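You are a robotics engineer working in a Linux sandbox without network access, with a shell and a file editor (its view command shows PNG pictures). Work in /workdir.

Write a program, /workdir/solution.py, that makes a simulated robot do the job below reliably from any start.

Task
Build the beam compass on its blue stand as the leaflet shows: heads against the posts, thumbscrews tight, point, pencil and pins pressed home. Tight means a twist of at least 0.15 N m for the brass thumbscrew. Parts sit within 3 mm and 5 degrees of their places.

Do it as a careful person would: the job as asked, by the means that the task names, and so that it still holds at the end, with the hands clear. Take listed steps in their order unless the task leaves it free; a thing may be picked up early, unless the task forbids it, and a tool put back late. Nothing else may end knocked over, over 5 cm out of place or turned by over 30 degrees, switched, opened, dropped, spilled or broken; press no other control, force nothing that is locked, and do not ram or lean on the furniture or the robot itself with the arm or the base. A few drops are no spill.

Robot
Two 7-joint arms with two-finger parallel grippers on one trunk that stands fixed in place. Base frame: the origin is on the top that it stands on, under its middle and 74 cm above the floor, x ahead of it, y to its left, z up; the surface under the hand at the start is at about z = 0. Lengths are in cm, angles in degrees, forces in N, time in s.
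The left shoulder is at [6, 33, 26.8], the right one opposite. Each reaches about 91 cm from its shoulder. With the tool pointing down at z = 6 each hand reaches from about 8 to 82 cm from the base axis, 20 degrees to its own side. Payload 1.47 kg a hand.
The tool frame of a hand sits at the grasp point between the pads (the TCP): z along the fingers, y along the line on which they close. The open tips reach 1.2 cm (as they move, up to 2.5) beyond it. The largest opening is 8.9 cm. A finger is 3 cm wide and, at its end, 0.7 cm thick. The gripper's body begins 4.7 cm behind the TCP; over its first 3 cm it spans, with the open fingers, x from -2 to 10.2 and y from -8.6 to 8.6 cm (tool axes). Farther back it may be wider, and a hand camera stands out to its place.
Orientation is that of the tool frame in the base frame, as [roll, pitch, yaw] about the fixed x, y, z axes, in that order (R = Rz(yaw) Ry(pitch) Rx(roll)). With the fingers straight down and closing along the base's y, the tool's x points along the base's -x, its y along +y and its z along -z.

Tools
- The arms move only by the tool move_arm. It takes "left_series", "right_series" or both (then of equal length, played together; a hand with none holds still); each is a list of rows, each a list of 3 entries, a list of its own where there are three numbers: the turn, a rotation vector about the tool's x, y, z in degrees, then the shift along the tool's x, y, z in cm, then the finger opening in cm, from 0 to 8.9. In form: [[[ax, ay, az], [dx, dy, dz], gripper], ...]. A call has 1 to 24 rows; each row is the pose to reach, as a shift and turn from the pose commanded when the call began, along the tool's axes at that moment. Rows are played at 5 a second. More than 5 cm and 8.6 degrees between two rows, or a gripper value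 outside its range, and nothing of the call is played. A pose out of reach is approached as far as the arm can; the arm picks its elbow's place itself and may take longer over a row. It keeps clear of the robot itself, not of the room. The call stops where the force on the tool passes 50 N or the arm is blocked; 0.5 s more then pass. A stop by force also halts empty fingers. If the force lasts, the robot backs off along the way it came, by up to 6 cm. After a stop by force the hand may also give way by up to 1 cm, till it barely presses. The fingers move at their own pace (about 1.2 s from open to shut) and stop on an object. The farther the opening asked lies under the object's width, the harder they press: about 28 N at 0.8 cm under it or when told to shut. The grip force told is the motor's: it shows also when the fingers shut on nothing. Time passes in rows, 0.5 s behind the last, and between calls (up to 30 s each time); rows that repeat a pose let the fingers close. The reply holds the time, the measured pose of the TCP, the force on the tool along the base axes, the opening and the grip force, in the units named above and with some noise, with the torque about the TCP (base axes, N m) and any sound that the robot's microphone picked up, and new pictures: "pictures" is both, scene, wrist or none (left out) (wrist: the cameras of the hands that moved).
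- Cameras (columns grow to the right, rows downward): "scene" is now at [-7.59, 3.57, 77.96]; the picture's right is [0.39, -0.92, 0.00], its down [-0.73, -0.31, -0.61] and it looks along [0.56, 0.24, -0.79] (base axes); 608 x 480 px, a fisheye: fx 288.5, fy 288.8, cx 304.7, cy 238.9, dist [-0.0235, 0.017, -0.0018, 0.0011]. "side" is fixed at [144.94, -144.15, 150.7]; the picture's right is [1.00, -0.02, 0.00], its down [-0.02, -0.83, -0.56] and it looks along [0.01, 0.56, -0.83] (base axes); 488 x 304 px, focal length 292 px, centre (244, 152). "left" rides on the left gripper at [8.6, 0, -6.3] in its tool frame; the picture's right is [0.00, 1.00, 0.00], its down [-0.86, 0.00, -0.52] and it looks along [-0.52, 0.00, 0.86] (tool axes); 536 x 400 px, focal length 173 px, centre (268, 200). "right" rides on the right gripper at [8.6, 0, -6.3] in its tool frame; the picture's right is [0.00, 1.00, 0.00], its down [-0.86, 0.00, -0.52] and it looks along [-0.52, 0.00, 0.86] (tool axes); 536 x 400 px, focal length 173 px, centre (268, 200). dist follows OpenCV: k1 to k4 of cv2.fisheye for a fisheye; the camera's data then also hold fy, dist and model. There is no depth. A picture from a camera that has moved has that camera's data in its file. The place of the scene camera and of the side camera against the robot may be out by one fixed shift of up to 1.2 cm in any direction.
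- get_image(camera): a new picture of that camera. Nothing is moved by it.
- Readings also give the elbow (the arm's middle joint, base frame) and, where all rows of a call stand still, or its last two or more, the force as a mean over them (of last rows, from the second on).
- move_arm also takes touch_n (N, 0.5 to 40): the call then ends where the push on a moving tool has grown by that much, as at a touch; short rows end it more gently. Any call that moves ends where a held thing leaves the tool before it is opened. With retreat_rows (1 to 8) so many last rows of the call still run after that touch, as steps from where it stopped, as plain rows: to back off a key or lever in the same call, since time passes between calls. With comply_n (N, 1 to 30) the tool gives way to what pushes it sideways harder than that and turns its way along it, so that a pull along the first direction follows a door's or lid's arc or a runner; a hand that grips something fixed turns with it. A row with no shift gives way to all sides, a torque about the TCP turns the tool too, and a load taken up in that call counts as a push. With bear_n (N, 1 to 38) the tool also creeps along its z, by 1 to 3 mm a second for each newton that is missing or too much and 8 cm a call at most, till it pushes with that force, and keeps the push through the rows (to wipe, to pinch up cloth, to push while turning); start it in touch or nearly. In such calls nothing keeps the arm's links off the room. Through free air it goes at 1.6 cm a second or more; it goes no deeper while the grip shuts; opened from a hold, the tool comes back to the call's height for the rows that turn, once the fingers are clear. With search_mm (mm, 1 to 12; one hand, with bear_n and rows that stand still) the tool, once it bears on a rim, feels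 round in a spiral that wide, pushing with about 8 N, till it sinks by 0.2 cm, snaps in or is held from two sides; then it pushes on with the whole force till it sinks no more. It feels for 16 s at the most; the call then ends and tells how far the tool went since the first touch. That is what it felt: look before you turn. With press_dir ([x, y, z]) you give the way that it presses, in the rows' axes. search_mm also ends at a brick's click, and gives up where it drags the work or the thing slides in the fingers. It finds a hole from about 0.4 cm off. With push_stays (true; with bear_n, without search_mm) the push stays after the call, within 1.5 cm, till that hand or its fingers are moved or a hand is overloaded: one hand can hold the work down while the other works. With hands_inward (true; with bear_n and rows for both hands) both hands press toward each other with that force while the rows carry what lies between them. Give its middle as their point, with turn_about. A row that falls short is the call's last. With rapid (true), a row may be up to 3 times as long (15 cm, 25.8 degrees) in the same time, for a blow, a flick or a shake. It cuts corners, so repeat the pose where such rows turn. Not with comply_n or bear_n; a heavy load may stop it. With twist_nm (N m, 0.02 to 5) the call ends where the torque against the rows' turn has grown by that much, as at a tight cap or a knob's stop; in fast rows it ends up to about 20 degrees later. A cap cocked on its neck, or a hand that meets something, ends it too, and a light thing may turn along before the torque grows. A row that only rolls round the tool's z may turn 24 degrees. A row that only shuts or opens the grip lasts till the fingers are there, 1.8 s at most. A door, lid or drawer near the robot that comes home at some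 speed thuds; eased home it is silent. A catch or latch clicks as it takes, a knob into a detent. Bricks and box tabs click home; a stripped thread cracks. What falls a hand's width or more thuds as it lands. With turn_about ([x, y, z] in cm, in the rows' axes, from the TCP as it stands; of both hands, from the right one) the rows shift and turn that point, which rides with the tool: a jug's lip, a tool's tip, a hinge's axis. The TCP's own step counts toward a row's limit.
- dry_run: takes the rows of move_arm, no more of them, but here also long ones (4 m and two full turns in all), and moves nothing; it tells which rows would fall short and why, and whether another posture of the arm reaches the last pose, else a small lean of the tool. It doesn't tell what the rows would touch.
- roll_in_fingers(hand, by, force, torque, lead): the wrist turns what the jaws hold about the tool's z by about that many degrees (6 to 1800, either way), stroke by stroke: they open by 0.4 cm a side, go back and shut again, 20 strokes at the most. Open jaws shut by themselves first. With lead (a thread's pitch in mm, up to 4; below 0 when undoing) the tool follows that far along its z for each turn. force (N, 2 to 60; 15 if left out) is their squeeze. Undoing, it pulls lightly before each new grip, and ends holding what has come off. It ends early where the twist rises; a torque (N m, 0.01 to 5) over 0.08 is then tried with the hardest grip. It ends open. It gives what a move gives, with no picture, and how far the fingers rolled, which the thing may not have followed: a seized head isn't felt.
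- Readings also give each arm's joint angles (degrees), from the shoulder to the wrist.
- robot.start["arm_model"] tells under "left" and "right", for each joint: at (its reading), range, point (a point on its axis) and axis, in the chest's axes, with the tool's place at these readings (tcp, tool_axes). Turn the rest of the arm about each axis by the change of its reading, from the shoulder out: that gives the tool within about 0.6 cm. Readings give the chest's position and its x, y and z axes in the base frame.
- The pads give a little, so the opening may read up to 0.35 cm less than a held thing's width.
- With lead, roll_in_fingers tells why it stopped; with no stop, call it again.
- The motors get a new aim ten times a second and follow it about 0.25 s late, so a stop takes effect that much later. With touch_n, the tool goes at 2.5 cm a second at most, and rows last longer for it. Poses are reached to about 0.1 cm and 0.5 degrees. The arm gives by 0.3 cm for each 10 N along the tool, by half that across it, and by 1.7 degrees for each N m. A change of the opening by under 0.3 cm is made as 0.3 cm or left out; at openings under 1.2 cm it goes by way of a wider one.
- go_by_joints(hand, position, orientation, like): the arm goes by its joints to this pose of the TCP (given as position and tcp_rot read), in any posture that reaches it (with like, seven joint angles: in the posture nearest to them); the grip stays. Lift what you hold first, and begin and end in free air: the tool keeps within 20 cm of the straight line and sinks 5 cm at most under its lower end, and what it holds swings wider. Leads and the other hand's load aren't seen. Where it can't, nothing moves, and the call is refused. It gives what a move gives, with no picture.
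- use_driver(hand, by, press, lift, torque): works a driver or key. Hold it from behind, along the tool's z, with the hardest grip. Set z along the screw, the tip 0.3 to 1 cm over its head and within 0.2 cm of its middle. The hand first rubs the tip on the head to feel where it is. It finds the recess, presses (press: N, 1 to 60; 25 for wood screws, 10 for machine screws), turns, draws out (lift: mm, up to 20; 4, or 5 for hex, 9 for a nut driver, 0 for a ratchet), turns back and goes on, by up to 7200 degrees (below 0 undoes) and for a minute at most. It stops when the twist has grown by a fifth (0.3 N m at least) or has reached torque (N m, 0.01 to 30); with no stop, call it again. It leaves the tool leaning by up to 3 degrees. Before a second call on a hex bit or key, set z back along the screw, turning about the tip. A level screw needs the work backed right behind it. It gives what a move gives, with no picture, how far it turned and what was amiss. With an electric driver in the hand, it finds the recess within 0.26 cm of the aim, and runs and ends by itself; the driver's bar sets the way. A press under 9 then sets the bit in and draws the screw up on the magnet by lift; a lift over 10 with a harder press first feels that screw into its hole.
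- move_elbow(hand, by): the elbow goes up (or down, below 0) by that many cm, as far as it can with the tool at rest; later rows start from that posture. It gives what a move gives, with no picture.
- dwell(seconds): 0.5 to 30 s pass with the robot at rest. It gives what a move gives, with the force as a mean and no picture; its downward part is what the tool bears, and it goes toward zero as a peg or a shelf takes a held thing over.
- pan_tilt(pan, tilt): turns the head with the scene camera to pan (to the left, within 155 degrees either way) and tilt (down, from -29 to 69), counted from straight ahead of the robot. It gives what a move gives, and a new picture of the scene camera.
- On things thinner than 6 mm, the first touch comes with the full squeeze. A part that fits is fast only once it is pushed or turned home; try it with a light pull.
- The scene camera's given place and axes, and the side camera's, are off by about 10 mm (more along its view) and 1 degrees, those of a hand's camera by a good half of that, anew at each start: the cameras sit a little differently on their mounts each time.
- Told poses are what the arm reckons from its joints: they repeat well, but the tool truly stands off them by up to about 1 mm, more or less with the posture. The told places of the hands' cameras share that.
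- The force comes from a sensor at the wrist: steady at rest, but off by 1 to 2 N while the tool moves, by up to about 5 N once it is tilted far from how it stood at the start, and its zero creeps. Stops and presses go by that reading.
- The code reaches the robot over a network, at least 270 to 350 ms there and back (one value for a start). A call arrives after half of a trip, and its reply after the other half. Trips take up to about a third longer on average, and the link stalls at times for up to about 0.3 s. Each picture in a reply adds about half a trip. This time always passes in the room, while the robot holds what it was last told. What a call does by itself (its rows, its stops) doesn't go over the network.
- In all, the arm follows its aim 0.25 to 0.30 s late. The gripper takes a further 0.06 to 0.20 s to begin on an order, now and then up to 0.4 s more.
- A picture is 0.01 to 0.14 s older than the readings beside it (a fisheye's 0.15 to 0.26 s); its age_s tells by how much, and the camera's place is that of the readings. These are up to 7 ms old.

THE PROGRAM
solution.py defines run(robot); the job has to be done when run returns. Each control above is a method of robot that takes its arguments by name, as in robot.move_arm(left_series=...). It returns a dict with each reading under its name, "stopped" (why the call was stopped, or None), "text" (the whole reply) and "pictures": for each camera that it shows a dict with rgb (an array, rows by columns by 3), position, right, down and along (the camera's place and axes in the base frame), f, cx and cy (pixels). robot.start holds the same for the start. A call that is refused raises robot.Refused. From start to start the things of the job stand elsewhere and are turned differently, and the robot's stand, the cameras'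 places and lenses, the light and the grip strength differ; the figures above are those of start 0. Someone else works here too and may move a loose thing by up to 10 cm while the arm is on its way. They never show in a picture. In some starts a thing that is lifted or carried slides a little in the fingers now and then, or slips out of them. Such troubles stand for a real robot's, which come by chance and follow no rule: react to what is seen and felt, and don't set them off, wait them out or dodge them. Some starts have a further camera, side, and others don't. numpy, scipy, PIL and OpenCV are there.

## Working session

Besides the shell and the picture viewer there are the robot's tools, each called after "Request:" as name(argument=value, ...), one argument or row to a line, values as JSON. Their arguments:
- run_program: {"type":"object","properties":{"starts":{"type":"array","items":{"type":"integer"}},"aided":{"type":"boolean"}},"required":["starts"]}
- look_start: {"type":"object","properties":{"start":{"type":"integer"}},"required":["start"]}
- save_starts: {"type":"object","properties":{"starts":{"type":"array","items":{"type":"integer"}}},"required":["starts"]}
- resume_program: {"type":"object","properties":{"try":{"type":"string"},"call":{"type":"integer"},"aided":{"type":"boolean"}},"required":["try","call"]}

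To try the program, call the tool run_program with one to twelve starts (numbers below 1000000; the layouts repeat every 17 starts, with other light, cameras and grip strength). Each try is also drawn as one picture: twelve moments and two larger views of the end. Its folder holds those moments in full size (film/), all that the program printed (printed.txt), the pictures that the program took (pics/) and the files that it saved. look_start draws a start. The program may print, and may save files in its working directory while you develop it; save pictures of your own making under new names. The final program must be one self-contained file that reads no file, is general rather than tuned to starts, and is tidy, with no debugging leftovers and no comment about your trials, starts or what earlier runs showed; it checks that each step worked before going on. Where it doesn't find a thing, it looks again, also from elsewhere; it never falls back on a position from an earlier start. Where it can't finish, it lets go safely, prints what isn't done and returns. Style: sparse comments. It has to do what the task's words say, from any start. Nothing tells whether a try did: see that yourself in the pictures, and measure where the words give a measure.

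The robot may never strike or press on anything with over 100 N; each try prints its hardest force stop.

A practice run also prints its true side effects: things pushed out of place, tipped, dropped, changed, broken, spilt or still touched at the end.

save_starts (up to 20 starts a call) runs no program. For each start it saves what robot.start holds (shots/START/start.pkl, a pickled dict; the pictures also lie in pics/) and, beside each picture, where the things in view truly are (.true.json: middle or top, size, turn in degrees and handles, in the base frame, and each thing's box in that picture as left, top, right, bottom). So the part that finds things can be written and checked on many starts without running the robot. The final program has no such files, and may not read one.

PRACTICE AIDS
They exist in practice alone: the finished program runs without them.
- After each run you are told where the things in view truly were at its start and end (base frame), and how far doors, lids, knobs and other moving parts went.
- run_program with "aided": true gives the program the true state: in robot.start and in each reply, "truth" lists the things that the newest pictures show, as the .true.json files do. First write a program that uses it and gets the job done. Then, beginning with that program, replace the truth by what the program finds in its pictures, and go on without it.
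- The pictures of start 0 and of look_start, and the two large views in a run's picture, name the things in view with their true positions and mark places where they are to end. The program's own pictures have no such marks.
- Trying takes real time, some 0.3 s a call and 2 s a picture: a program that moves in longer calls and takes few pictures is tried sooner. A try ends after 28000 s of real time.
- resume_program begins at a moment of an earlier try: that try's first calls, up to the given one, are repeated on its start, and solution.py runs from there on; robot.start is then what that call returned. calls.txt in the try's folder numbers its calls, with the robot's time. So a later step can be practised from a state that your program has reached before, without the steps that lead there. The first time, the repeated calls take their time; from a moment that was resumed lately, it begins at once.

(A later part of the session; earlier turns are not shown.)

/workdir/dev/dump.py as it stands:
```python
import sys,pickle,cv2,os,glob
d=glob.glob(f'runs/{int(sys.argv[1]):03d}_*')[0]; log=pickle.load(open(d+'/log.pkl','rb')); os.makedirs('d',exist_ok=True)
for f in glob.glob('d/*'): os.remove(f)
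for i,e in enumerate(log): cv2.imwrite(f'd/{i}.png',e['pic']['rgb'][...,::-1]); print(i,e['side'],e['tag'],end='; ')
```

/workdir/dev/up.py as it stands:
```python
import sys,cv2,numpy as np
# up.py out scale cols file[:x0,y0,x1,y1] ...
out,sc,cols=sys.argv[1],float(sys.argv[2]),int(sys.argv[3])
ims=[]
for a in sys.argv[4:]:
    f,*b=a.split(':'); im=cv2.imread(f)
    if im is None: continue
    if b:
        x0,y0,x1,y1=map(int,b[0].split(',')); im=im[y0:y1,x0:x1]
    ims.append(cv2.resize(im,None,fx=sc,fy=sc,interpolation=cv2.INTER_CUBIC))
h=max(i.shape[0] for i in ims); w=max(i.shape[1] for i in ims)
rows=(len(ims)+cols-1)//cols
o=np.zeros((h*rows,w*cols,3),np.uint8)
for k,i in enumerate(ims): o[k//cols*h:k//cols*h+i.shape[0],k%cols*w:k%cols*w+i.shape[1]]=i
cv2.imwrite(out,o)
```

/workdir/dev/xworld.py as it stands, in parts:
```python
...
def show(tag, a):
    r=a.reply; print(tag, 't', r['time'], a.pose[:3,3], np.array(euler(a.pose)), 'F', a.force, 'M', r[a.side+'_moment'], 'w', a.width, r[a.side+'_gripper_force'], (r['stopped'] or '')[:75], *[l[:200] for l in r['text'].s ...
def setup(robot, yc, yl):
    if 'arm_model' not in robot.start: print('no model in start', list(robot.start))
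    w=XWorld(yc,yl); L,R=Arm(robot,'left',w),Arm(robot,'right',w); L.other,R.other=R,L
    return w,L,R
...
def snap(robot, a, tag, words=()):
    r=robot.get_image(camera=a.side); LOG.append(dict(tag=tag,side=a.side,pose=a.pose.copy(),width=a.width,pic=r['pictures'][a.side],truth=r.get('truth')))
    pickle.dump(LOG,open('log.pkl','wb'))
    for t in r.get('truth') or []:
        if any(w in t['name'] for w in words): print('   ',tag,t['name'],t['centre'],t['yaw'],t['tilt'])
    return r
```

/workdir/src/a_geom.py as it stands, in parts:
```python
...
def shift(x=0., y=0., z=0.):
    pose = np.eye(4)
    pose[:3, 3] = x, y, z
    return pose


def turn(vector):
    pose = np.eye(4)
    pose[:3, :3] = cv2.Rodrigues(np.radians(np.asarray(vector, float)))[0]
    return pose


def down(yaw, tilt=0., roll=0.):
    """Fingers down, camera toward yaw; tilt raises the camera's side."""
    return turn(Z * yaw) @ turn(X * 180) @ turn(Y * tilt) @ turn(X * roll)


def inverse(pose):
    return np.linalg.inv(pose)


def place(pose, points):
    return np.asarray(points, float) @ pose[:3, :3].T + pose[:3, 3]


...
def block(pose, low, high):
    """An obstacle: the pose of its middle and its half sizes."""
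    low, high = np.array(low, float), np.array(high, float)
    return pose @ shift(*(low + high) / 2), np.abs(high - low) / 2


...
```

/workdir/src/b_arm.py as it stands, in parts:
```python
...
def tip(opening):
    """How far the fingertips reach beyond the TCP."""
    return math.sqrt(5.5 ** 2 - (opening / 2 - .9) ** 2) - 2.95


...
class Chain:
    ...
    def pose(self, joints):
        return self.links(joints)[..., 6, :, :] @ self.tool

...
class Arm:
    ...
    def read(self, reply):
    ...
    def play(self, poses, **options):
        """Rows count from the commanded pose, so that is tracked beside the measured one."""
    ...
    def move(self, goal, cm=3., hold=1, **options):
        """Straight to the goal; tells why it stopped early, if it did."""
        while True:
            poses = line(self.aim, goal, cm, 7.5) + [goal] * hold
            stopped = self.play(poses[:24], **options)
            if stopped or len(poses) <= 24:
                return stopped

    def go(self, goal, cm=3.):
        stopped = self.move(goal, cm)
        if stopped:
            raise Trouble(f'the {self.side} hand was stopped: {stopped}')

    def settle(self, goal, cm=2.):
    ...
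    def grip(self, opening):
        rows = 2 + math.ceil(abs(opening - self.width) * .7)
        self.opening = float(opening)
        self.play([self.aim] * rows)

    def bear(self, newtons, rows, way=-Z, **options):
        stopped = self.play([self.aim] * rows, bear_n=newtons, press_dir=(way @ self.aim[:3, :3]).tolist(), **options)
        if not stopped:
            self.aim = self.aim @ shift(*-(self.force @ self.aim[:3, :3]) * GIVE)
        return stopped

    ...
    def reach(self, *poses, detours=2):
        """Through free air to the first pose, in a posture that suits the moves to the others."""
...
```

```bash
cd /workdir; cut -c1-200 runs/025_start19/printed.txt | grep -v "47.6, 42.3" | head -58
```

```text
    above dark sliding head [40.2, -5.6, 7.7] 89.0 0
    above steel centre point [41.8, -5.6, 14.0] 91.0 2
in t 400.8 [42.17 -5.53 12.75] [-179.9   -0.1    0.1] F [-0.2  0.   0.2] M [0.0, -0.01, -0.01] w 1.21 28.4 
bear 3 t 405.3 [42.19 -5.52 12.45] [-179.9   -0.1    0.1] F [-0.3 -0.1  3.1] M [-0.04, 0.04, 0.0] w 1.21 27.9 
 pull t 407.7 [42.19 -5.53 12.88] [-179.9   -0.2    0.1] F [0.  0.  0.2] M [0.0, -0.03, -0.01] w 1.21 27.5 
    b dark sliding head [40.3, -5.5, 7.7] 89.0 1
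    b steel centre point [41.8, -5.6, 7.8] 91.0 2
bear 6 t 412.8 [42.25 -5.52 12.43] [-180.     0.3   -0.2] F [-1.  -1.6  6.5] M [-0.03, 0.0, 0.0] w 1.21 28.0 
 pull t 415.7 [42.11 -5.63 12.72] [179.9   0.2  -0.2] F [-0.3  0.   0. ] M [0.01, -0.04, -0.02] w 1.21 29.1 
    b dark sliding head [40.2, -5.6, 7.7] 89.0 0
    b steel centre point [41.7, -5.6, 7.7] 91.0 1
bear 10 t 420.5 [42.16 -5.6  12.45] [-179.8   -0.    -0.2] F [-0.1 -0.2  9.3] M [0.01, 0.04, -0.01] w 1.21 28.2 
 pull t 423.3 [42.1  -5.63 12.55] [179.4   0.1   0.3] F [ 0.3  1.3 -0.5] M [0.06, -0.03, -0.01] w 1.21 27.0 
    b dark sliding head [40.2, -5.6, 7.7] 89.0 0
    b steel centre point [41.7, -5.6, 7.5] 91.0 1
bear 14 t 427.6 [42.21 -5.58 12.42] [179.9  -0.1   0.3] F [-0.5 -0.9 14.9] M [-0.02, 0.02, -0.01] w 1.21 28.4 
 pull t 430.8 [41.97 -5.74 12.54] [179.7   0.5  -0.2] F [ 1.5  2.3 -1.1] M [0.08, -0.14, -0.02] w 1.21 27.8 
    b dark sliding head [40.1, -5.6, 7.7] 88.0 0
    b steel centre point [41.6, -5.7, 7.5] 91.0 0
bear 19 t 435.1 [42.14 -5.69 12.36] [-179.7    0.1   -0.2] F [ 0.4  0.1 17.5] M [0.0, 0.01, 0.0] w 1.21 27.8 
 pull t 438.7 [42.   -5.73 12.43] [179.6   0.2  -0.1] F [2.3 1.  0.4] M [0.07, -0.14, -0.01] w 1.21 27.8 
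    b dark sliding head [40.1, -5.6, 7.7] 88.0 1
    b steel centre point [41.6, -5.7, 7.4] 92.0 1
    up dark sliding head [40.1, -5.6, 7.7] 88.0 1
    up steel centre point [41.6, -5.7, 7.4] 98.0 1
    up compass stand [39.4, 5.0, 4.6] 90.0 0
    near black stop pin [41.3, -32.3, 1.5] -144.0 90
    near clamping bar [14.0, -16.2, -20.6] 90.0 0
grip t 455.3 [ 42.1  -33.29   3.6 ] [179.8  -0.1 -54.8] F [-0.2  0.   0.6] M [0.0, -0.03, -0.01] w 1.15 28.3 
    held black stop pin [41.4, -32.3, 1.5] -145.0 90
    held clamping bar [14.0, -16.2, -20.6] 90.0 0
    lifted black stop pin [41.4, -32.3, 11.5] -144.0 90
0 180 2219
15 -165 1000
30 -150 1000
45 -135 1000
60 -120 2548
75 -105 2437
90 -90 1532
105 -75 125
120 -60 1493
135 -45 1707
150 -30 1585
165 -15 1613
180 0 1582
195 15 1604
210 30 1641
225 45 1247
240 60 63
255 75 23
270 90 7
285 105 4
300 120 5
315 135 6
330 150 7
345 165 36
    above compass beam [38.9, 4.9, 7.6] 90.0 1
    above black stop pin [39.0, -9.8, 10.6] -75.0 0
```

```bash
cd /workdir; tail -2 runs/025_start19/calls.txt; python3 dev/dump.py 25; python3 dev/up.py d/a.png 2 2 d/7.png d/10.png d/11.png d/15.png; cat > dev/x12.py <<'EOF'
def hold(a,S):
    s=a.sign; at=S@shift(0,6.7*s,8.5+tip(0))@down(90*s)
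    a.reach(shift(z=5)@at,at); a.grip(0); a.go(shift(z=.5)@at); a.move(shift(z=-.5)@at,cm=.15,hold=0,touch_n=3); show('holdtouch',a)
    a.bear(14,10,push_stays=True,comply_n=1); show('hold',a)
def run(robot):
    w,L,R=setup(robot,5,-1.1); S=w.S
    w.b=w.b[:7]+[block(S,(-.6,-16.2,6.7),(.6,16.2,8.5)),block(S,(-1.4,9,5.9),(3.9,12,9.5)),block(S,(-1.4,-12,5.9),(3.9,-9,9.5))]
    w.b+=[block(S@shift(0,-10.5),(-1.2,-1.2,9),(1.2,1.2,13.1)), block(S@shift(9.5,-23),(-.9,-.9,0),(.9,.9,4.3)), block(S@shift(9.5,23),(-.9,-.9,0),(.9,.9,8.9)), block(S@shift(-.5,-31),(-.9,-.9,0),(.9,.9,2.7))]
    R.opening=3; L.opening=7.5
    a=R; s=-1
    a.go(shift(z=8)@a.aim)
    at=shift(39,-9.9,10.6+2.5)@down(0)
    a.reach(shift(z=4)@at,at); a.grip(0); snap(robot,a,'over',['pin']); a.settle(shift(z=.3)@at); hold(L,S)
    for k in range(20):
        a.play([shift(z=-.1)@a.aim]*3); show('pin',a); snap(robot,a,'p',['black stop pin']) if k%2 else 0
        if a.force[2]>34: break
    a.go(shift(z=4)@a.aim); snap(robot,a,'up',['pin','beam'])
    at=shift(42.2,-5.6,11.4+2.5)@down(0)
    a.go(shift(z=2.5)@at); a.settle(shift(z=.3)@at)
    for k in range(20):
        a.play([shift(z=-.15)@a.aim]*3); show('point',a); snap(robot,a,'p',['point']) if k%2 else 0
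        if a.force[2]>37: break
    a.go(shift(z=4)@a.aim); snap(robot,a,'up',['point','dark'])
    robot.dwell(seconds=20); snap(robot,a,'up',['point','dark','pin'])
EOF
cat src/a_geom.py src/b_arm.py dev/xworld.py dev/x12.py > solution.py
```

```text
200 480.5 s move_arm
201 480.8 s get_image
0 right above; 1 right b; 2 right b; 3 right b; 4 right b; 5 right b; 6 right up; 7 right near; 8 right around; 9 right held; 10 right lifted; 11 right above; 12 right over; 13 right in; 14 right let; 15 right back; 
```

View /workdir/d/a.png

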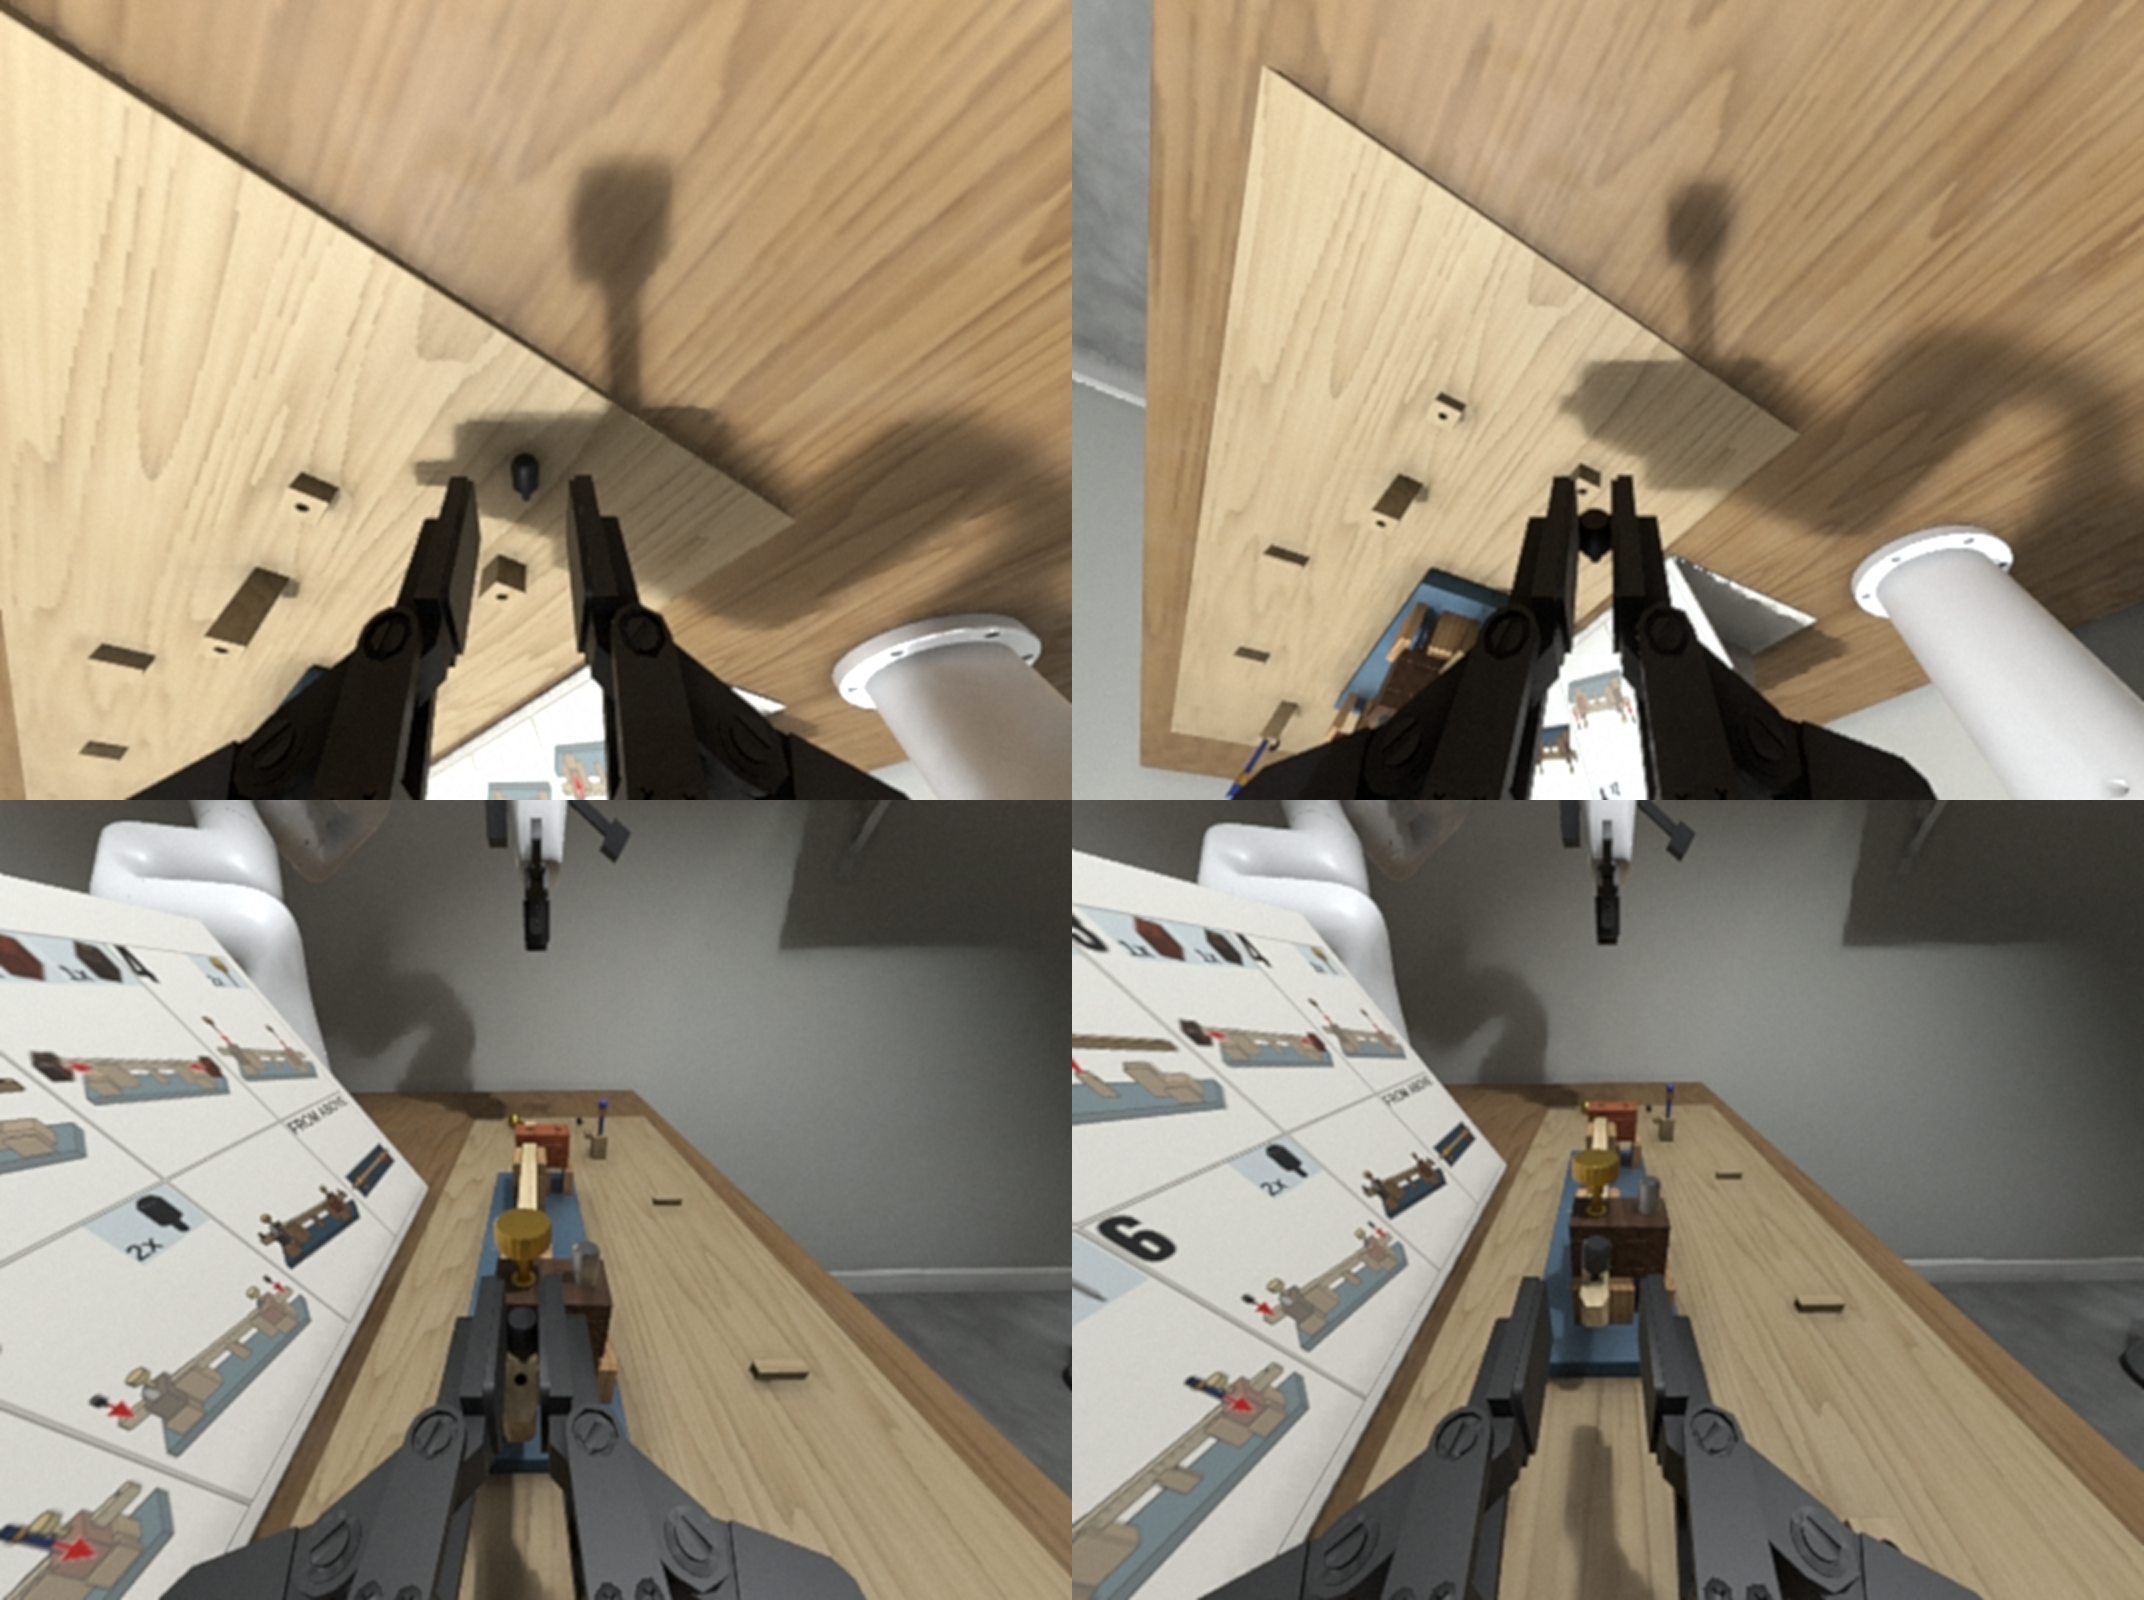

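Request:
resume_program(
  try="runs/025_start19",
  call=200,
  aided=true,
)

```text
start 19: the program ran to its end; ended at 592 s after 72 calls; force stops 0; side effects: bc beam is still touched; picture: runs/026_start19/film.png
truly, at the start (base frame, cm): compass beam middle [54.0, 5.0, 2.7], turned 90.0 degrees; dark sliding head middle [31.6, -18.9, 2.7], turned 110.0 degrees; red sliding head middle [31.0, 30.6, 2.7], turned 92.0 degrees; brass thumbscrew middle [33.7, -33.5, 1.7], turned 166.0 degrees; steel centre point middle [48.5, -18.0, 4.9], turned 90.0 degrees; black stop pin middle [41.4, -32.3, 1.5], turned -144.0 degrees; brass thumbscrew middle [37.3, 41.5, 1.7], turned 75.0 degrees; blue pencil stub middle [48.6, 28.0, 4.9], turned 90.0 degrees; black stop pin middle [47.6, 42.3, 1.5], turned -176.0 degrees; compass stand middle [39.5, 5.0, 4.6], turned 90.0 degrees; compass board middle [44.5, 5.0, 2.2], turned 90.0 degrees; compass leaflet middle [17.0, -1.1, 13.3], turned 91.0 degrees
truly, at the end (base frame, cm): compass beam middle [39.0, 5.0, 7.6], turned 90.0 degrees; dark sliding head middle [40.3, -5.5, 7.7], turned 89.0 degrees; red sliding head middle [40.2, 15.8, 7.6], turned 90.0 degrees; brass thumbscrew middle [39.1, -5.5, 10.6], turned 175.0 degrees; steel centre point middle [41.9, -5.6, 7.3], turned 109.0 degrees; black stop pin middle [39.1, -9.8, 9.1], turned -74.0 degrees; brass thumbscrew middle [37.3, 41.5, 1.7], turned 75.0 degrees; blue pencil stub middle [48.6, 28.1, 4.9], turned 90.0 degrees; black stop pin middle [47.6, 42.3, 1.5], turned -175.0 degrees; compass stand middle [39.6, 5.0, 4.6], turned 90.0 degrees; compass board middle [44.5, 5.0, 2.2], turned 90.0 degrees; compass leaflet middle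 [17.0, -1.1, 13.3], turned 91.0 degrees; squaring jig middle [17.2, 6.5, -18.5], turned 90.0 degrees; square board middle [13.0, 5.0, -22.0], turned 90.0 degrees
    up clamping bar [14.0, -16.2, -20.6] 90.0 0
point t 543.3 [42.2  -5.59 13.98] [180.  -0.   0.] F [-0.2 -0.1  0.5] M [0.0, -0.04, 0.0] w 0.0 22.8 
point t 544.7 [42.2  -5.6  13.88] [180.  -0.   0.] F [-0.2 -0.2  0.6] M [0.03, -0.03, -0.01] w 0.0 22.7 
    p steel centre point [41.8, -5.6, 7.4] 110.0 0
point t 546.6 [42.25 -5.55 13.86] [180.  -0.   0.] F [-0.7 -0.8  4.2] M [0.02, 0.0, -0.01] w 0.0 21.7 
point t 548.1 [42.23 -5.55 13.86] [-179.9   -0.1    0. ] F [-0.4 -0.9  6. ] M [-0.02, 0.0, 0.0] w 0.0 21.9 
    p steel centre point [41.8, -5.6, 7.4] 110.0 0
point t 550.0 [42.24 -5.53 13.85] [180.   -0.1   0. ] F [-0.9 -1.7  8. ] M [-0.04, 0.01, 0.0] w 0.0 21.5 
point t 551.4 [42.33 -5.51 13.81] [180.   -0.1   0. ] F [-1.6 -2.7 11.8] M [-0.09, 0.09, 0.0] w 0.0 22.5 
    p steel centre point [41.8, -5.6, 7.4] 109.0 2
point t 553.3 [42.34 -5.5  13.8 ] [-179.9   -0.1   -0.1] F [-1.7 -2.8 14. ] M [-0.12, 0.11, 0.0] w 0.0 22.9 
point t 554.7 [42.35 -5.5  13.79] [-179.9   -0.1    0. ] F [-2.5 -3.6 16.2] M [-0.13, 0.15, 0.0] w 0.0 22.6 
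    p steel centre point [41.8, -5.6, 7.4] 109.0 2
point t 556.6 [42.37 -5.48 13.79] [-179.9   -0.     0. ] F [-4.1 -4.8 20.6] M [-0.19, 0.21, 0.01] w 0.0 22.2 
point t 558.0 [42.38 -5.46 13.78] [-179.9   -0.     0. ] F [-4.9 -5.4 22.7] M [-0.22, 0.24, 0.01] w 0.0 22.4 
    p steel centre point [41.8, -5.6, 7.3] 109.0 3
point t 559.9 [42.4  -5.45 13.77] [-179.9    0.1    0. ] F [-5.9 -6.1 25. ] M [-0.23, 0.28, 0.01] w 0.0 21.8 
point t 561.4 [42.36 -5.5  13.68] [-179.9    0.1    0. ] F [-7.2 -7.3 27.5] M [-0.2, 0.33, 0.01] w 0.0 21.6  heard: snap
    p steel centre point [41.8, -5.6, 7.2] 109.0 2
point t 563.3 [42.39 -5.49 13.68] [-179.9    0.2    0. ] F [-7.8 -7.8 29.7] M [-0.22, 0.37, 0.04] w 0.0 22.1 
point t 564.8 [42.41 -5.47 13.67] [-179.9    0.2    0. ] F [-9.5 -9.  34. ] M [-0.26, 0.43, 0.04] w 0.0 21.2 
    p steel centre point [41.9, -5.6, 7.2] 109.0 2
point t 566.6 [42.44 -5.47 13.66] [-179.8    0.2   -0. ] F [-8.3 -8.8 35.2] M [-0.27, 0.44, 0.04] w 0.0 22.3 
point t 568.1 [42.46 -5.46 13.66] [-179.8    0.2   -0.1] F [ -9.9 -10.1  39.6] M [-0.32, 0.49, 0.04] w 0.0 22.1 
    p steel centre point [41.9, -5.5, 7.2] 109.0 2
    up dark sliding head [40.4, -5.5, 7.7] 89.0 0
    up steel centre point [41.9, -5.5, 7.3] 109.0 0
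    up dark sliding head [40.3, -5.5, 7.7] 89.0 0
    up steel centre point [41.9, -5.6, 7.3] 109.0 0
    up black stop pin [39.1, -9.8, 9.1] -74.0 1
    up black stop pin [47.6, 42.3, 1.5] -175.0 90
```

```bash
cd /workdir; cut -c1-200 runs/026_start19/printed.txt | grep -v "47.6, 42.3\|clamping" | head -40
```

```text
    over black stop pin [39.0, -9.9, 9.5] -74.0 4
holdtouch t 501.0 [39.05 11.67 10.9 ] [-180.    -0.1   89.8] F [-0.3  0.4  0. ] M [-0.05, -0.01, -0.01] w 0.0 22.2 stopped in row 6 (left hand): the force on the tool changed by as much as w
hold t 503.8 [39.08 11.64 10.89] [179.7   0.1  90.2] F [ 1.1 -0.9 13.5] M [0.05, -0.03, -0.01] w 0.0 21.9 
pin t 505.3 [39.   -9.88 13.31] [-180.   -0.    0.] F [-0.2 -0.1  0.5] M [0.01, -0.04, 0.0] w 0.0 22.7 
pin t 506.7 [39.02 -9.89 13.2 ] [-180.   -0.    0.] F [-0.2  0.1  0.6] M [-0.03, -0.03, 0.0] w 0.0 22.3 
    p black stop pin [39.0, -9.9, 9.5] -74.0 4
pin t 508.6 [39.02 -9.91 13.12] [-180.   -0.    0.] F [-0.2  0.   0.6] M [0.0, -0.03, 0.0] w 0.0 23.1 
pin t 510.0 [39.03 -9.88 13.07] [180.  -0.   0.] F [-0.1  0.2  1.2] M [0.0, -0.03, 0.0] w 0.0 22.7 
    p black stop pin [39.0, -9.9, 9.5] -74.0 3
pin t 511.9 [39.03 -9.86 13.02] [180.  -0.   0.] F [-0.5  0.3  2.8] M [-0.01, -0.04, 0.0] w 0.0 21.5 
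pin t 513.3 [39.03 -9.84 12.93] [180.  -0.   0.] F [-0.5  0.2  3.8] M [-0.01, -0.01, 0.0] w 0.0 22.5 
    p black stop pin [39.0, -9.9, 9.4] -74.0 3
pin t 515.2 [39.06 -9.82 12.89] [180.   -0.1   0. ] F [-0.5 -0.3  4.7] M [0.01, 0.04, 0.0] w 0.0 21.6 
pin t 516.7 [39.03 -9.8  12.83] [180.   -0.1   0. ] F [-0.7 -0.3  6.6] M [0.0, 0.01, 0.0] w 0.0 21.8 
    p black stop pin [39.0, -9.8, 9.3] -74.0 3
pin t 518.6 [39.11 -9.82 12.82] [-179.9   -0.1    0.1] F [-1.1  0.   7.1] M [0.02, 0.05, 0.0] w 0.0 22.3 
pin t 520.1 [39.11 -9.78 12.78] [-179.9   -0.1    0. ] F [-1.2 -0.5  8.4] M [0.03, 0.03, -0.01] w 0.0 22.1 
    p black stop pin [39.0, -9.8, 9.2] -74.0 5
pin t 522.0 [39.12 -9.77 12.75] [-179.8   -0.1    0. ] F [-2.1 -0.3 10.7] M [0.02, 0.03, 0.0] w 0.0 22.1 
pin t 523.4 [39.13 -9.77 12.75] [-179.8   -0.1    0. ] F [-2.  -0.1 10.7] M [-0.01, 0.04, 0.0] w 0.0 21.8 
    p black stop pin [39.0, -9.8, 9.2] -74.0 6
pin t 525.3 [39.16 -9.71 12.69] [-179.8   -0.1    0. ] F [-3.  -0.6 13. ] M [0.0, 0.09, -0.01] w 0.0 21.4 
pin t 526.7 [39.15 -9.73 12.66] [-179.7   -0.1    0. ] F [-2.9 -0.2 14.6] M [0.01, 0.07, -0.01] w 0.0 22.5 
    p black stop pin [39.0, -9.8, 9.1] -74.0 5
pin t 528.6 [39.12 -9.73 12.63] [-179.8   -0.     0. ] F [-4.  -1.3 15.7] M [-0.05, 0.1, -0.02] w 0.0 22.0 
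pin t 530.0 [39.12 -9.66 12.58] [-179.8   -0.     0. ] F [-5.  -1.8 17.6] M [-0.08, 0.12, -0.03] w 0.0 21.7 
    p black stop pin [39.0, -9.8, 9.1] -74.0 6
pin t 531.9 [39.13 -9.66 12.57] [-179.7   -0.1    0. ] F [-4.4 -1.1 19.4] M [-0.05, 0.12, -0.02] w 0.0 21.8 
pin t 533.3 [39.14 -9.65 12.56] [-179.7   -0.1    0. ] F [-5.4 -1.9 21.9] M [-0.06, 0.14, -0.02] w 0.0 21.9 
    p black stop pin [39.1, -9.8, 9.1] -74.0 6
pin t 535.2 [39.16 -9.64 12.55] [-179.7   -0.     0. ] F [-6.2 -2.7 24.3] M [-0.08, 0.19, -0.02] w 0.0 22.1 
pin t 536.7 [39.16 -9.67 12.54] [-179.7   -0.1    0. ] F [-5.8 -2.4 23.9] M [-0.1, 0.17, -0.03] w 0.0 22.3 
    p black stop pin [39.1, -9.7, 9.0] -74.0 6
    up compass beam [39.0, 5.0, 7.6] 90.0 0
    up black stop pin [39.0, -9.8, 9.1] -74.0 2
point t 543.3 [42.2  -5.59 13.98] [180.  -0.   0.] F [-0.2 -0.1  0.5] M [0.0, -0.04, 0.0] w 0.0 22.8 
point t 544.7 [42.2  -5.6  13.88] [180.  -0.   0.] F [-0.2 -0.2  0.6] M [0.03, -0.03, -0.01] w 0.0 22.7 
    p steel centre point [41.8, -5.6, 7.4] 110.0 0
point t 546.6 [42.25 -5.55 13.86] [180.  -0.   0.] F [-0.7 -0.8  4.2] M [0.02, 0.0, -0.01] w 0.0 21.7 
point t 548.1 [42.23 -5.55 13.86] [-179.9   -0.1    0. ] F [-0.4 -0.9  6. ] M [-0.02, 0.0, 0.0] w 0.0 21.9 
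```

```bash
cd /workdir; python3 - <<'EOF'
s=open('dev/x12.py').read()
a=s.index("    for k in range(20):")
s=s[:a]+'''    a.move(shift(z=-1)@a.aim,cm=.1,hold=0,touch_n=2); show('touch',a)
    for f in (6,12,18,24,30,35,38):
        a.bear(f,12,comply_n=1); show('bear %d'%f,a); print([k for k in a.reply if not k.startswith(('left','right','chest'))]); snap(robot,a,'p',['black stop pin'])
    for k in range(4):
        a.play([shift(z=-.1)@a.aim]*3); show('pin',a)
    a.go(shift(z=4)@a.aim); snap(robot,a,'up',['pin','beam'])
    a.grip(6); a.go(shift(y=-2,z=-1)@a.aim); snap(robot,a,'up',['pin','beam'])
'''
open('dev/x12.py','w').write(s)
EOF
cat src/a_geom.py src/b_arm.py dev/xworld.py dev/x12.py > solution.py
```

```text
(no output)
```

Request:
resume_program(
  try="runs/025_start19",
  call=200,
  aided=true,
)

```text
start 19: the program ran to its end; ended at 544 s after 34 calls; force stops 0; side effects: bc beam is still touched; picture: runs/027_start19/film.png
truly, at the start (base frame, cm): compass beam middle [54.0, 5.0, 2.7], turned 90.0 degrees; dark sliding head middle [31.6, -18.9, 2.7], turned 110.0 degrees; red sliding head middle [31.0, 30.6, 2.7], turned 92.0 degrees; brass thumbscrew middle [33.7, -33.5, 1.7], turned 166.0 degrees; steel centre point middle [48.5, -18.0, 4.9], turned 90.0 degrees; black stop pin middle [41.4, -32.3, 1.5], turned -144.0 degrees; brass thumbscrew middle [37.3, 41.5, 1.7], turned 75.0 degrees; blue pencil stub middle [48.6, 28.0, 4.9], turned 90.0 degrees; black stop pin middle [47.6, 42.3, 1.5], turned -176.0 degrees; compass stand middle [39.5, 5.0, 4.6], turned 90.0 degrees; compass board middle [44.5, 5.0, 2.2], turned 90.0 degrees; compass leaflet middle [17.0, -1.1, 13.3], turned 91.0 degrees
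truly, at the end (base frame, cm): compass beam middle [39.0, 4.9, 7.6], turned 90.0 degrees; dark sliding head middle [40.2, -5.6, 7.7], turned 89.0 degrees; red sliding head middle [40.3, 15.7, 7.6], turned 89.0 degrees; brass thumbscrew middle [38.9, -5.6, 10.6], turned 174.0 degrees; steel centre point middle [41.8, -5.7, 7.4], turned 110.0 degrees; black stop pin middle [38.9, -9.9, 8.7], turned -74.0 degrees; brass thumbscrew middle [37.3, 41.5, 1.7], turned 75.0 degrees; blue pencil stub middle [48.6, 28.1, 4.9], turned 90.0 degrees; black stop pin middle [47.6, 42.3, 1.5], turned -175.0 degrees; compass stand middle [39.5, 5.0, 4.6], turned 90.0 degrees; compass board middle [44.5, 5.0, 2.2], turned 90.0 degrees; compass leaflet middle [17.0, -1.1, 13.3], turned 91.0 degrees; squaring jig middle [17.2, 6.5, -18.5], turned 90.0 degrees; clamping bar middle [14.0, -16.2, -20.6], turned 90.0 degrees; square board middle [13.0, 5.0, -22.0], turned 90.0 degrees
42.3, 1.5] -176.0 90
bear 12 t 512.7 [39.03 -9.69 12.65] [-180.     0.2    0.2] F [-1.3 -0.4 11.6] M [0.01, 0.06, 0.0] w 0.0 21.6 
['stopped', 'text', 'time', 'head pan, tilt', 'truth', 'pictures']
    p black stop pin [39.0, -9.8, 9.1] -74.0 3
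    p black stop pin [47.6, 42.3, 1.5] -175.0 90
bear 18 t 516.4 [38.96 -9.76 12.16] [-179.8   -0.1    0.2] F [-1.  -0.4 17.4] M [-0.05, -0.04, 0.0] w 0.0 21.8  heard: snap
['stopped', 'text', 'time', 'head pan, tilt', 'heard', 'truth', 'pictures']
    p black stop pin [38.9, -9.9, 8.7] -74.0 0
    p black stop pin [47.6, 42.3, 1.5] -175.0 90
bear 24 t 520.1 [38.97 -9.77 12.16] [-179.7   -0.1    0.2] F [-0.1  0.4 22.2] M [-0.02, -0.06, 0.01] w 0.0 21.9 
['stopped', 'text', 'time', 'head pan, tilt', 'truth', 'pictures']
    p black stop pin [38.9, -9.9, 8.7] -74.0 0
    p black stop pin [47.6, 42.3, 1.5] -175.0 90
bear 30 t 523.8 [38.96 -9.78 12.15] [-179.5   -0.3    0.2] F [-0.6  0.2 29.4] M [0.0, -0.04, 0.0] w 0.0 22.5 
['stopped', 'text', 'time', 'head pan, tilt', 'truth', 'pictures']
    p black stop pin [38.9, -9.9, 8.7] -74.0 0
    p black stop pin [47.6, 42.3, 1.5] -175.0 90
bear 35 t 527.4 [38.95 -9.79 12.14] [-179.2   -0.5    0.2] F [-0.6  0.7 36.5] M [0.03, -0.03, -0.01] w 0.0 22.2 
['stopped', 'text', 'time', 'head pan, tilt', 'truth', 'pictures']
    p black stop pin [38.9, -9.9, 8.7] -74.0 0
    p black stop pin [47.6, 42.3, 1.5] -175.0 90
bear 38 t 531.1 [38.94 -9.8  12.14] [-179.2   -0.6    0.2] F [ 0.4  0.8 37.7] M [0.0, -0.05, -0.01] w 0.0 22.2 
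['stopped', 'text', 'time', 'head pan, tilt', 'truth', 'pictures']
    p black stop pin [38.9, -9.9, 8.7] -74.0 0
    p black stop pin [47.6, 42.3, 1.5] -175.0 90
pin t 533.0 [38.94 -9.8  12.13] [-179.2   -0.6    0.2] F [-0.5  0.1 40.2] M [-0.01, -0.01, 0.0] w 0.0 22.4 
pin t 534.4 [38.94 -9.8  12.13] [-179.2   -0.6    0.2] F [-1.5 -0.8 42.6] M [-0.02, 0.01, 0.0] w 0.0 22.1 
pin t 535.9 [38.95 -9.8  12.11] [-179.2   -0.6    0.1] F [-2.5 -1.4 45.1] M [-0.05, 0.05, 0.0] w 0.0 22.2 
pin t 537.3 [38.96 -9.82 12.11] [-179.2   -0.6    0.1] F [-3.5 -2.3 47.4] M [-0.06, 0.06, 0.01] w 0.0 21.8 
    up compass beam [39.0, 4.9, 7.6] 90.0 0
    up black stop pin [38.9, -9.9, 8.7] -74.0 1
    up black stop pin [47.6, 42.3, 1.5] -175.0 90
    up clamping bar [14.0, -16.2, -20.6] 90.0 0
    up compass beam [39.0, 4.9, 7.6] 90.0 0
    up black stop pin [38.9, -9.9, 8.7] -74.0 1
    up black stop pin [47.6, 42.3, 1.5] -175.0 90
    up clamping bar [14.0, -16.2, -20.6] 90.0 0
```

```bash
cd /workdir; cut -c1-200 runs/027_start19/printed.txt | grep -v "47.6, 42.3\|clamping" | head -14
```

```text
    over black stop pin [39.0, -9.9, 9.5] -74.0 4
holdtouch t 501.0 [39.04 11.69 10.93] [-179.9   -0.    90. ] F [-0.3  0.2 -0.2] M [-0.03, 0.0, 0.0] w 0.0 22.6 stopped in row 6 (left hand): the force on the tool changed by as much as w
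hold t 503.8 [39.06 11.66 10.92] [179.6  -0.   90. ] F [ 0.9  0.1 12.2] M [-0.06, -0.02, -0.03] w 0.0 21.8 
touch t 505.8 [39.03 -9.86 13.  ] [179.9  -0.1   0.2] F [-0.3 -0.2  0.7] M [0.02, -0.05, -0.01] w 0.0 22.4 stopped in row 6 (right hand): the force on the tool changed by as much as 
bear 6 t 509.1 [39.14 -9.82 12.83] [-179.9   -0.2    0.2] F [-0.7 -0.3  6.1] M [0.02, 0.0, -0.01] w 0.0 22.7 
['stopped', 'text', 'time', 'head pan, tilt', 'truth', 'pictures']
    p black stop pin [39.0, -9.9, 9.3] -74.0 5
bear 12 t 512.7 [39.03 -9.69 12.65] [-180.     0.2    0.2] F [-1.3 -0.4 11.6] M [0.01, 0.06, 0.0] w 0.0 21.6 
['stopped', 'text', 'time', 'head pan, tilt', 'truth', 'pictures']
    p black stop pin [39.0, -9.8, 9.1] -74.0 3
bear 18 t 516.4 [38.96 -9.76 12.16] [-179.8   -0.1    0.2] F [-1.  -0.4 17.4] M [-0.05, -0.04, 0.0] w 0.0 21.8  heard: snap
['stopped', 'text', 'time', 'head pan, tilt', 'heard', 'truth', 'pictures']
    p black stop pin [38.9, -9.9, 8.7] -74.0 0
bear 24 t 520.1 [38.97 -9.77 12.16] [-179.7   -0.1    0.2] F [-0.1  0.4 22.2] M [-0.02, -0.06, 0.01] w 0.0 21.9 
```

```bash
cd /workdir; cat > dev/x13.py <<'EOF'
def lying(c, az, tilt, half):
    return shift(*c)@turn(Z*az)@turn(Y*-tilt)@shift(z=-half)
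def probe(robot,a,put,word,depth):
    for dx,dy in ((0,0),(.1,0),(-.1,0),(0,.1),(0,-.1),(.17,0),(-.17,0),(0,.17),(0,-.17),(.25,0),(0,-.25)):
        p=shift(dx,dy,0)@put
        a.settle(shift(z=.3)@p); f0=a.force; e=a.pose[:3,3]-put[:3,3]
        st=a.move(shift(z=-depth)@p,cm=.08,hold=2,touch_n=5)
        print(word,dx,dy,'start',e,'end',a.pose[:3,3]-put[:3,3],'F',a.force-f0,bool(st),a.reply.get('heard'))
        a.go(shift(z=.4)@p,.3)
    snap(robot,a,'after',[word,'beam','dark','stand'])
    for dx,dy in ((.3,0),(0,-.3)):
        p=shift(dx,dy,0)@put
        a.settle(shift(z=.15)@p)
        a.bear(6,24,search_mm=5); show('search',a); print(a.pose[:3,3]-put[:3,3]); snap(robot,a,'after',[word,'beam','dark','stand'])
        a.go(shift(z=1.2)@a.aim,.3)
def run(robot):
    w,L,R=setup(robot,5,-1.1); S=w.S
    w.b+=[block(S,(-.6,-16.2,6.7),(.6,16.2,8.5)),block(S,(-1.4,9,5.9),(3.9,12,9.5)),block(S,(-1.4,-12,5.9),(3.9,-9,9.5))]
    R.opening=7.5; L.opening=7.5
    a=R; s=-1; az=123.5
    P=lying((33.7,-33.5,1.7),az,74,2.1); knob=place(P,(0,0,3.6))
    g=shift(knob[0],knob[1],1.15+2.54)@down(az+180); G=inverse(P)@g
    a.reach(shift(z=10)@g,g); a.grip(4); a.go(shift(z=3.5)@g); a.settle(g); a.grip(0)
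    a.go(shift(z=12)@g)
    put=S@shift(0,10.5*s,9.5)@turn(Z*(-120*s+180))@G
    a.reach(shift(z=4)@put,put,put@shift(z=-5)); a.settle(shift(z=1)@put); snap(robot,a,'above',['screw','head'])
    probe(robot,a,put,'screw',.5)
    a.settle(shift(z=.3)@put); a.move(shift(z=-.8)@put,cm=.1,touch_n=3); a.grip(4); a.go(a.aim@shift(z=-5)); a.go(shift(z=5)@a.aim)
    P=lying((41.35,-32.3,1.5),125,90,1.1)
    c=place(P,(0,0,2.35)); g=shift(c[0],c[1],1.02+2.54)@down(125+180); G=inverse(P)@g
    a.reach(shift(z=10)@g,g); a.grip(3); a.go(shift(z=3)@g); a.settle(g); a.grip(0); a.go(shift(z=10)@g)
    put=shift(39,5+14.8*s,8.5)@turn(Z*(-100*s+180))@G
    a.reach(shift(z=4)@put,put,put@shift(z=-5)); a.settle(shift(z=1)@put); snap(robot,a,'above',['pin','beam'])
    probe(robot,a,put,'pin',.6)
EOF
cat src/a_geom.py src/b_arm.py dev/xworld.py dev/x13.py > solution.py
```

```text
(no output)
```

Request:
resume_program(
  try="runs/017_start19",
  call=101,
  aided=true,
)

```text
start 19: the program ran to its end; ended at 500 s after 129 calls; force stops 0; side effects: bc pin0 is still touched; picture: runs/028_start19/film.png
truly, at the start (base frame, cm): compass beam middle [54.0, 5.0, 2.7], turned 90.0 degrees; dark sliding head middle [31.6, -18.9, 2.7], turned 110.0 degrees; red sliding head middle [31.0, 30.6, 2.7], turned 92.0 degrees; brass thumbscrew middle [33.7, -33.5, 1.7], turned 166.0 degrees; steel centre point middle [48.5, -18.0, 4.9], turned 90.0 degrees; black stop pin middle [41.4, -32.3, 1.5], turned -144.0 degrees; brass thumbscrew middle [37.3, 41.5, 1.7], turned 75.0 degrees; blue pencil stub middle [48.6, 28.0, 4.9], turned 90.0 degrees; black stop pin middle [47.6, 42.3, 1.5], turned -176.0 degrees; compass stand middle [39.5, 5.0, 4.6], turned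 90.0 degrees; compass board middle [44.5, 5.0, 2.2], turned 90.0 degrees; compass leaflet middle [17.0, -1.1, 13.3], turned 91.0 degrees
truly, at the end (base frame, cm): compass beam middle [39.1, 6.8, 8.1], turned 90.0 degrees; dark sliding head middle [40.3, -5.4, 7.7], turned 90.0 degrees; red sliding head middle [40.3, 17.3, 8.6], turned 90.0 degrees; brass thumbscrew middle [39.0, -5.5, 11.0], turned -44.0 degrees; black stop pin middle [39.6, -10.7, 6.1], turned -68.0 degrees; brass thumbscrew middle [37.3, 41.5, 1.7], turned 75.0 degrees; blue pencil stub middle [48.6, 28.1, 4.9], turned 90.0 degrees; black stop pin middle [47.6, 42.3, 1.5], turned -176.0 degrees; compass stand middle [39.5, 5.2, 4.6], turned 90.0 degrees; compass board middle [44.5, 5.0, 2.2], turned 90.0 degrees; compass leaflet middle [17.0, -1.1, 13.3], turned 91.0 degrees; clamping bar middle [14.0, -16.2, -20.6], turned 90.0 degrees; squaring jig middle [17.2, 6.5, -18.5], turned 90.0 degrees; square board middle [13.0, 5.0, -22.0], turned 90.0 degrees
in [39.1, -9.8, 10.6] -70.0 0
    above black stop pin [47.6, 42.3, 1.5] -175.0 90
    above clamping bar [14.0, -16.2, -20.6] 90.0 0
pin 0 0 start [0.05 0.01 0.33] end [-0.01 -0.06 -0.59] F [ 0.  -0.3 -0.2] False None
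pin 0.1 0 start [ 0.08 -0.01  0.3 ] end [ 0.1  -0.02 -0.55] F [ 0.1 -0.1  0.3] False None
pin -0.1 0 start [-0.12  0.03  0.36] end [-0.08 -0.01 -0.59] F [ 0.2 -0.9  0.6] False None
pin 0 0.1 start [-0.02  0.09  0.26] end [ 0.    0.07 -0.46] F [ 0.  -0.6  2.9] False None
pin 0 -0.1 start [ 0.05 -0.11  0.3 ] end [ 0.02 -0.04 -0.65] F [-0.1 -0.2  0. ] False None
pin 0.17 0 start [0.2  0.03 0.32] end [ 0.17 -0.   -0.6 ] F [-0.2 -0.7  0.9] False None
pin -0.17 0 start [-0.22  0.02  0.27] end [-0.17 -0.01 -0.59] F [-0.4 -0.2 -0.1] False None
pin 0 0.17 start [0.   0.15 0.32] end [ 0.    0.16 -0.47] F [ 0.  -0.4  1.3] True None
pin 0 -0.17 start [-0.01 -0.13  0.31] end [ 0.   -0.19 -0.63] F [-0.4  0.   0.1] False None
pin 0.25 0 start [0.23 0.02 0.29] end [ 0.26 -0.   -0.56] F [0.1 0.1 0.2] False None
pin 0 -0.25 start [ 0.01 -0.27  0.35] end [-0.03 -0.29 -0.61] F [0. 0. 0.] False None
    after compass beam [39.1, 6.7, 8.1] 90.0 2
    after dark sliding head [40.3, -5.4, 7.7] 90.0 2
    after black stop pin [39.0, -10.1, 10.0] -67.0 0
    after black stop pin [47.6, 42.3, 1.5] -175.0 90
    after compass stand [39.6, 5.2, 4.6] 90.0 0
    after clamping bar [14.0, -16.2, -20.6] 90.0 0
search t 471.4 [ 39.6  -11.95   5.16] [-179.5  -81.6   99.9] F [-0.3 -1.   1.8] M [-0.25, -0.07, -0.09] w 1.15 27.3 stopped in row 24 (right hand): it sank and bears again, or is held from tw the right tool went since the first touch: [-0.04, -0.18, -4.54]
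[ 0.24 -0.12 -5.69]
    after compass beam [39.0, 6.8, 8.1] 90.0 2
    after dark sliding head [40.3, -5.3, 7.7] 90.0 2
    after black stop pin [39.3, -10.2, 3.6] -66.0 8
    after black stop pin [47.6, 42.3, 1.5] -176.0 90
    after compass stand [39.6, 5.2, 4.6] 90.0 0
    after clamping bar [14.0, -16.2, -20.6] 90.0 0
search t 497.2 [ 39.85 -12.46   6.42] [  53.3  -90.  -135. ] F [-0.3  2.   6.6] M [-0.5, -0.03, -0.11] w 1.15 28.1  the right tool went since the first touch: [0.49, -0.37, 0.06]
[ 0.49 -0.63 -4.43]
    after compass beam [39.1, 6.8, 8.1] 90.0 2
    after dark sliding head [40.3, -5.4, 7.7] 90.0 2
    after black stop pin [39.6, -10.5, 5.1] -68.0 0
    after black stop pin [47.6, 42.3, 1.5] -176.0 90
    after compass stand [39.5, 5.2, 4.6] 90.0 0
    after clamping bar [14.0, -16.2, -20.6] 90.0 0
```

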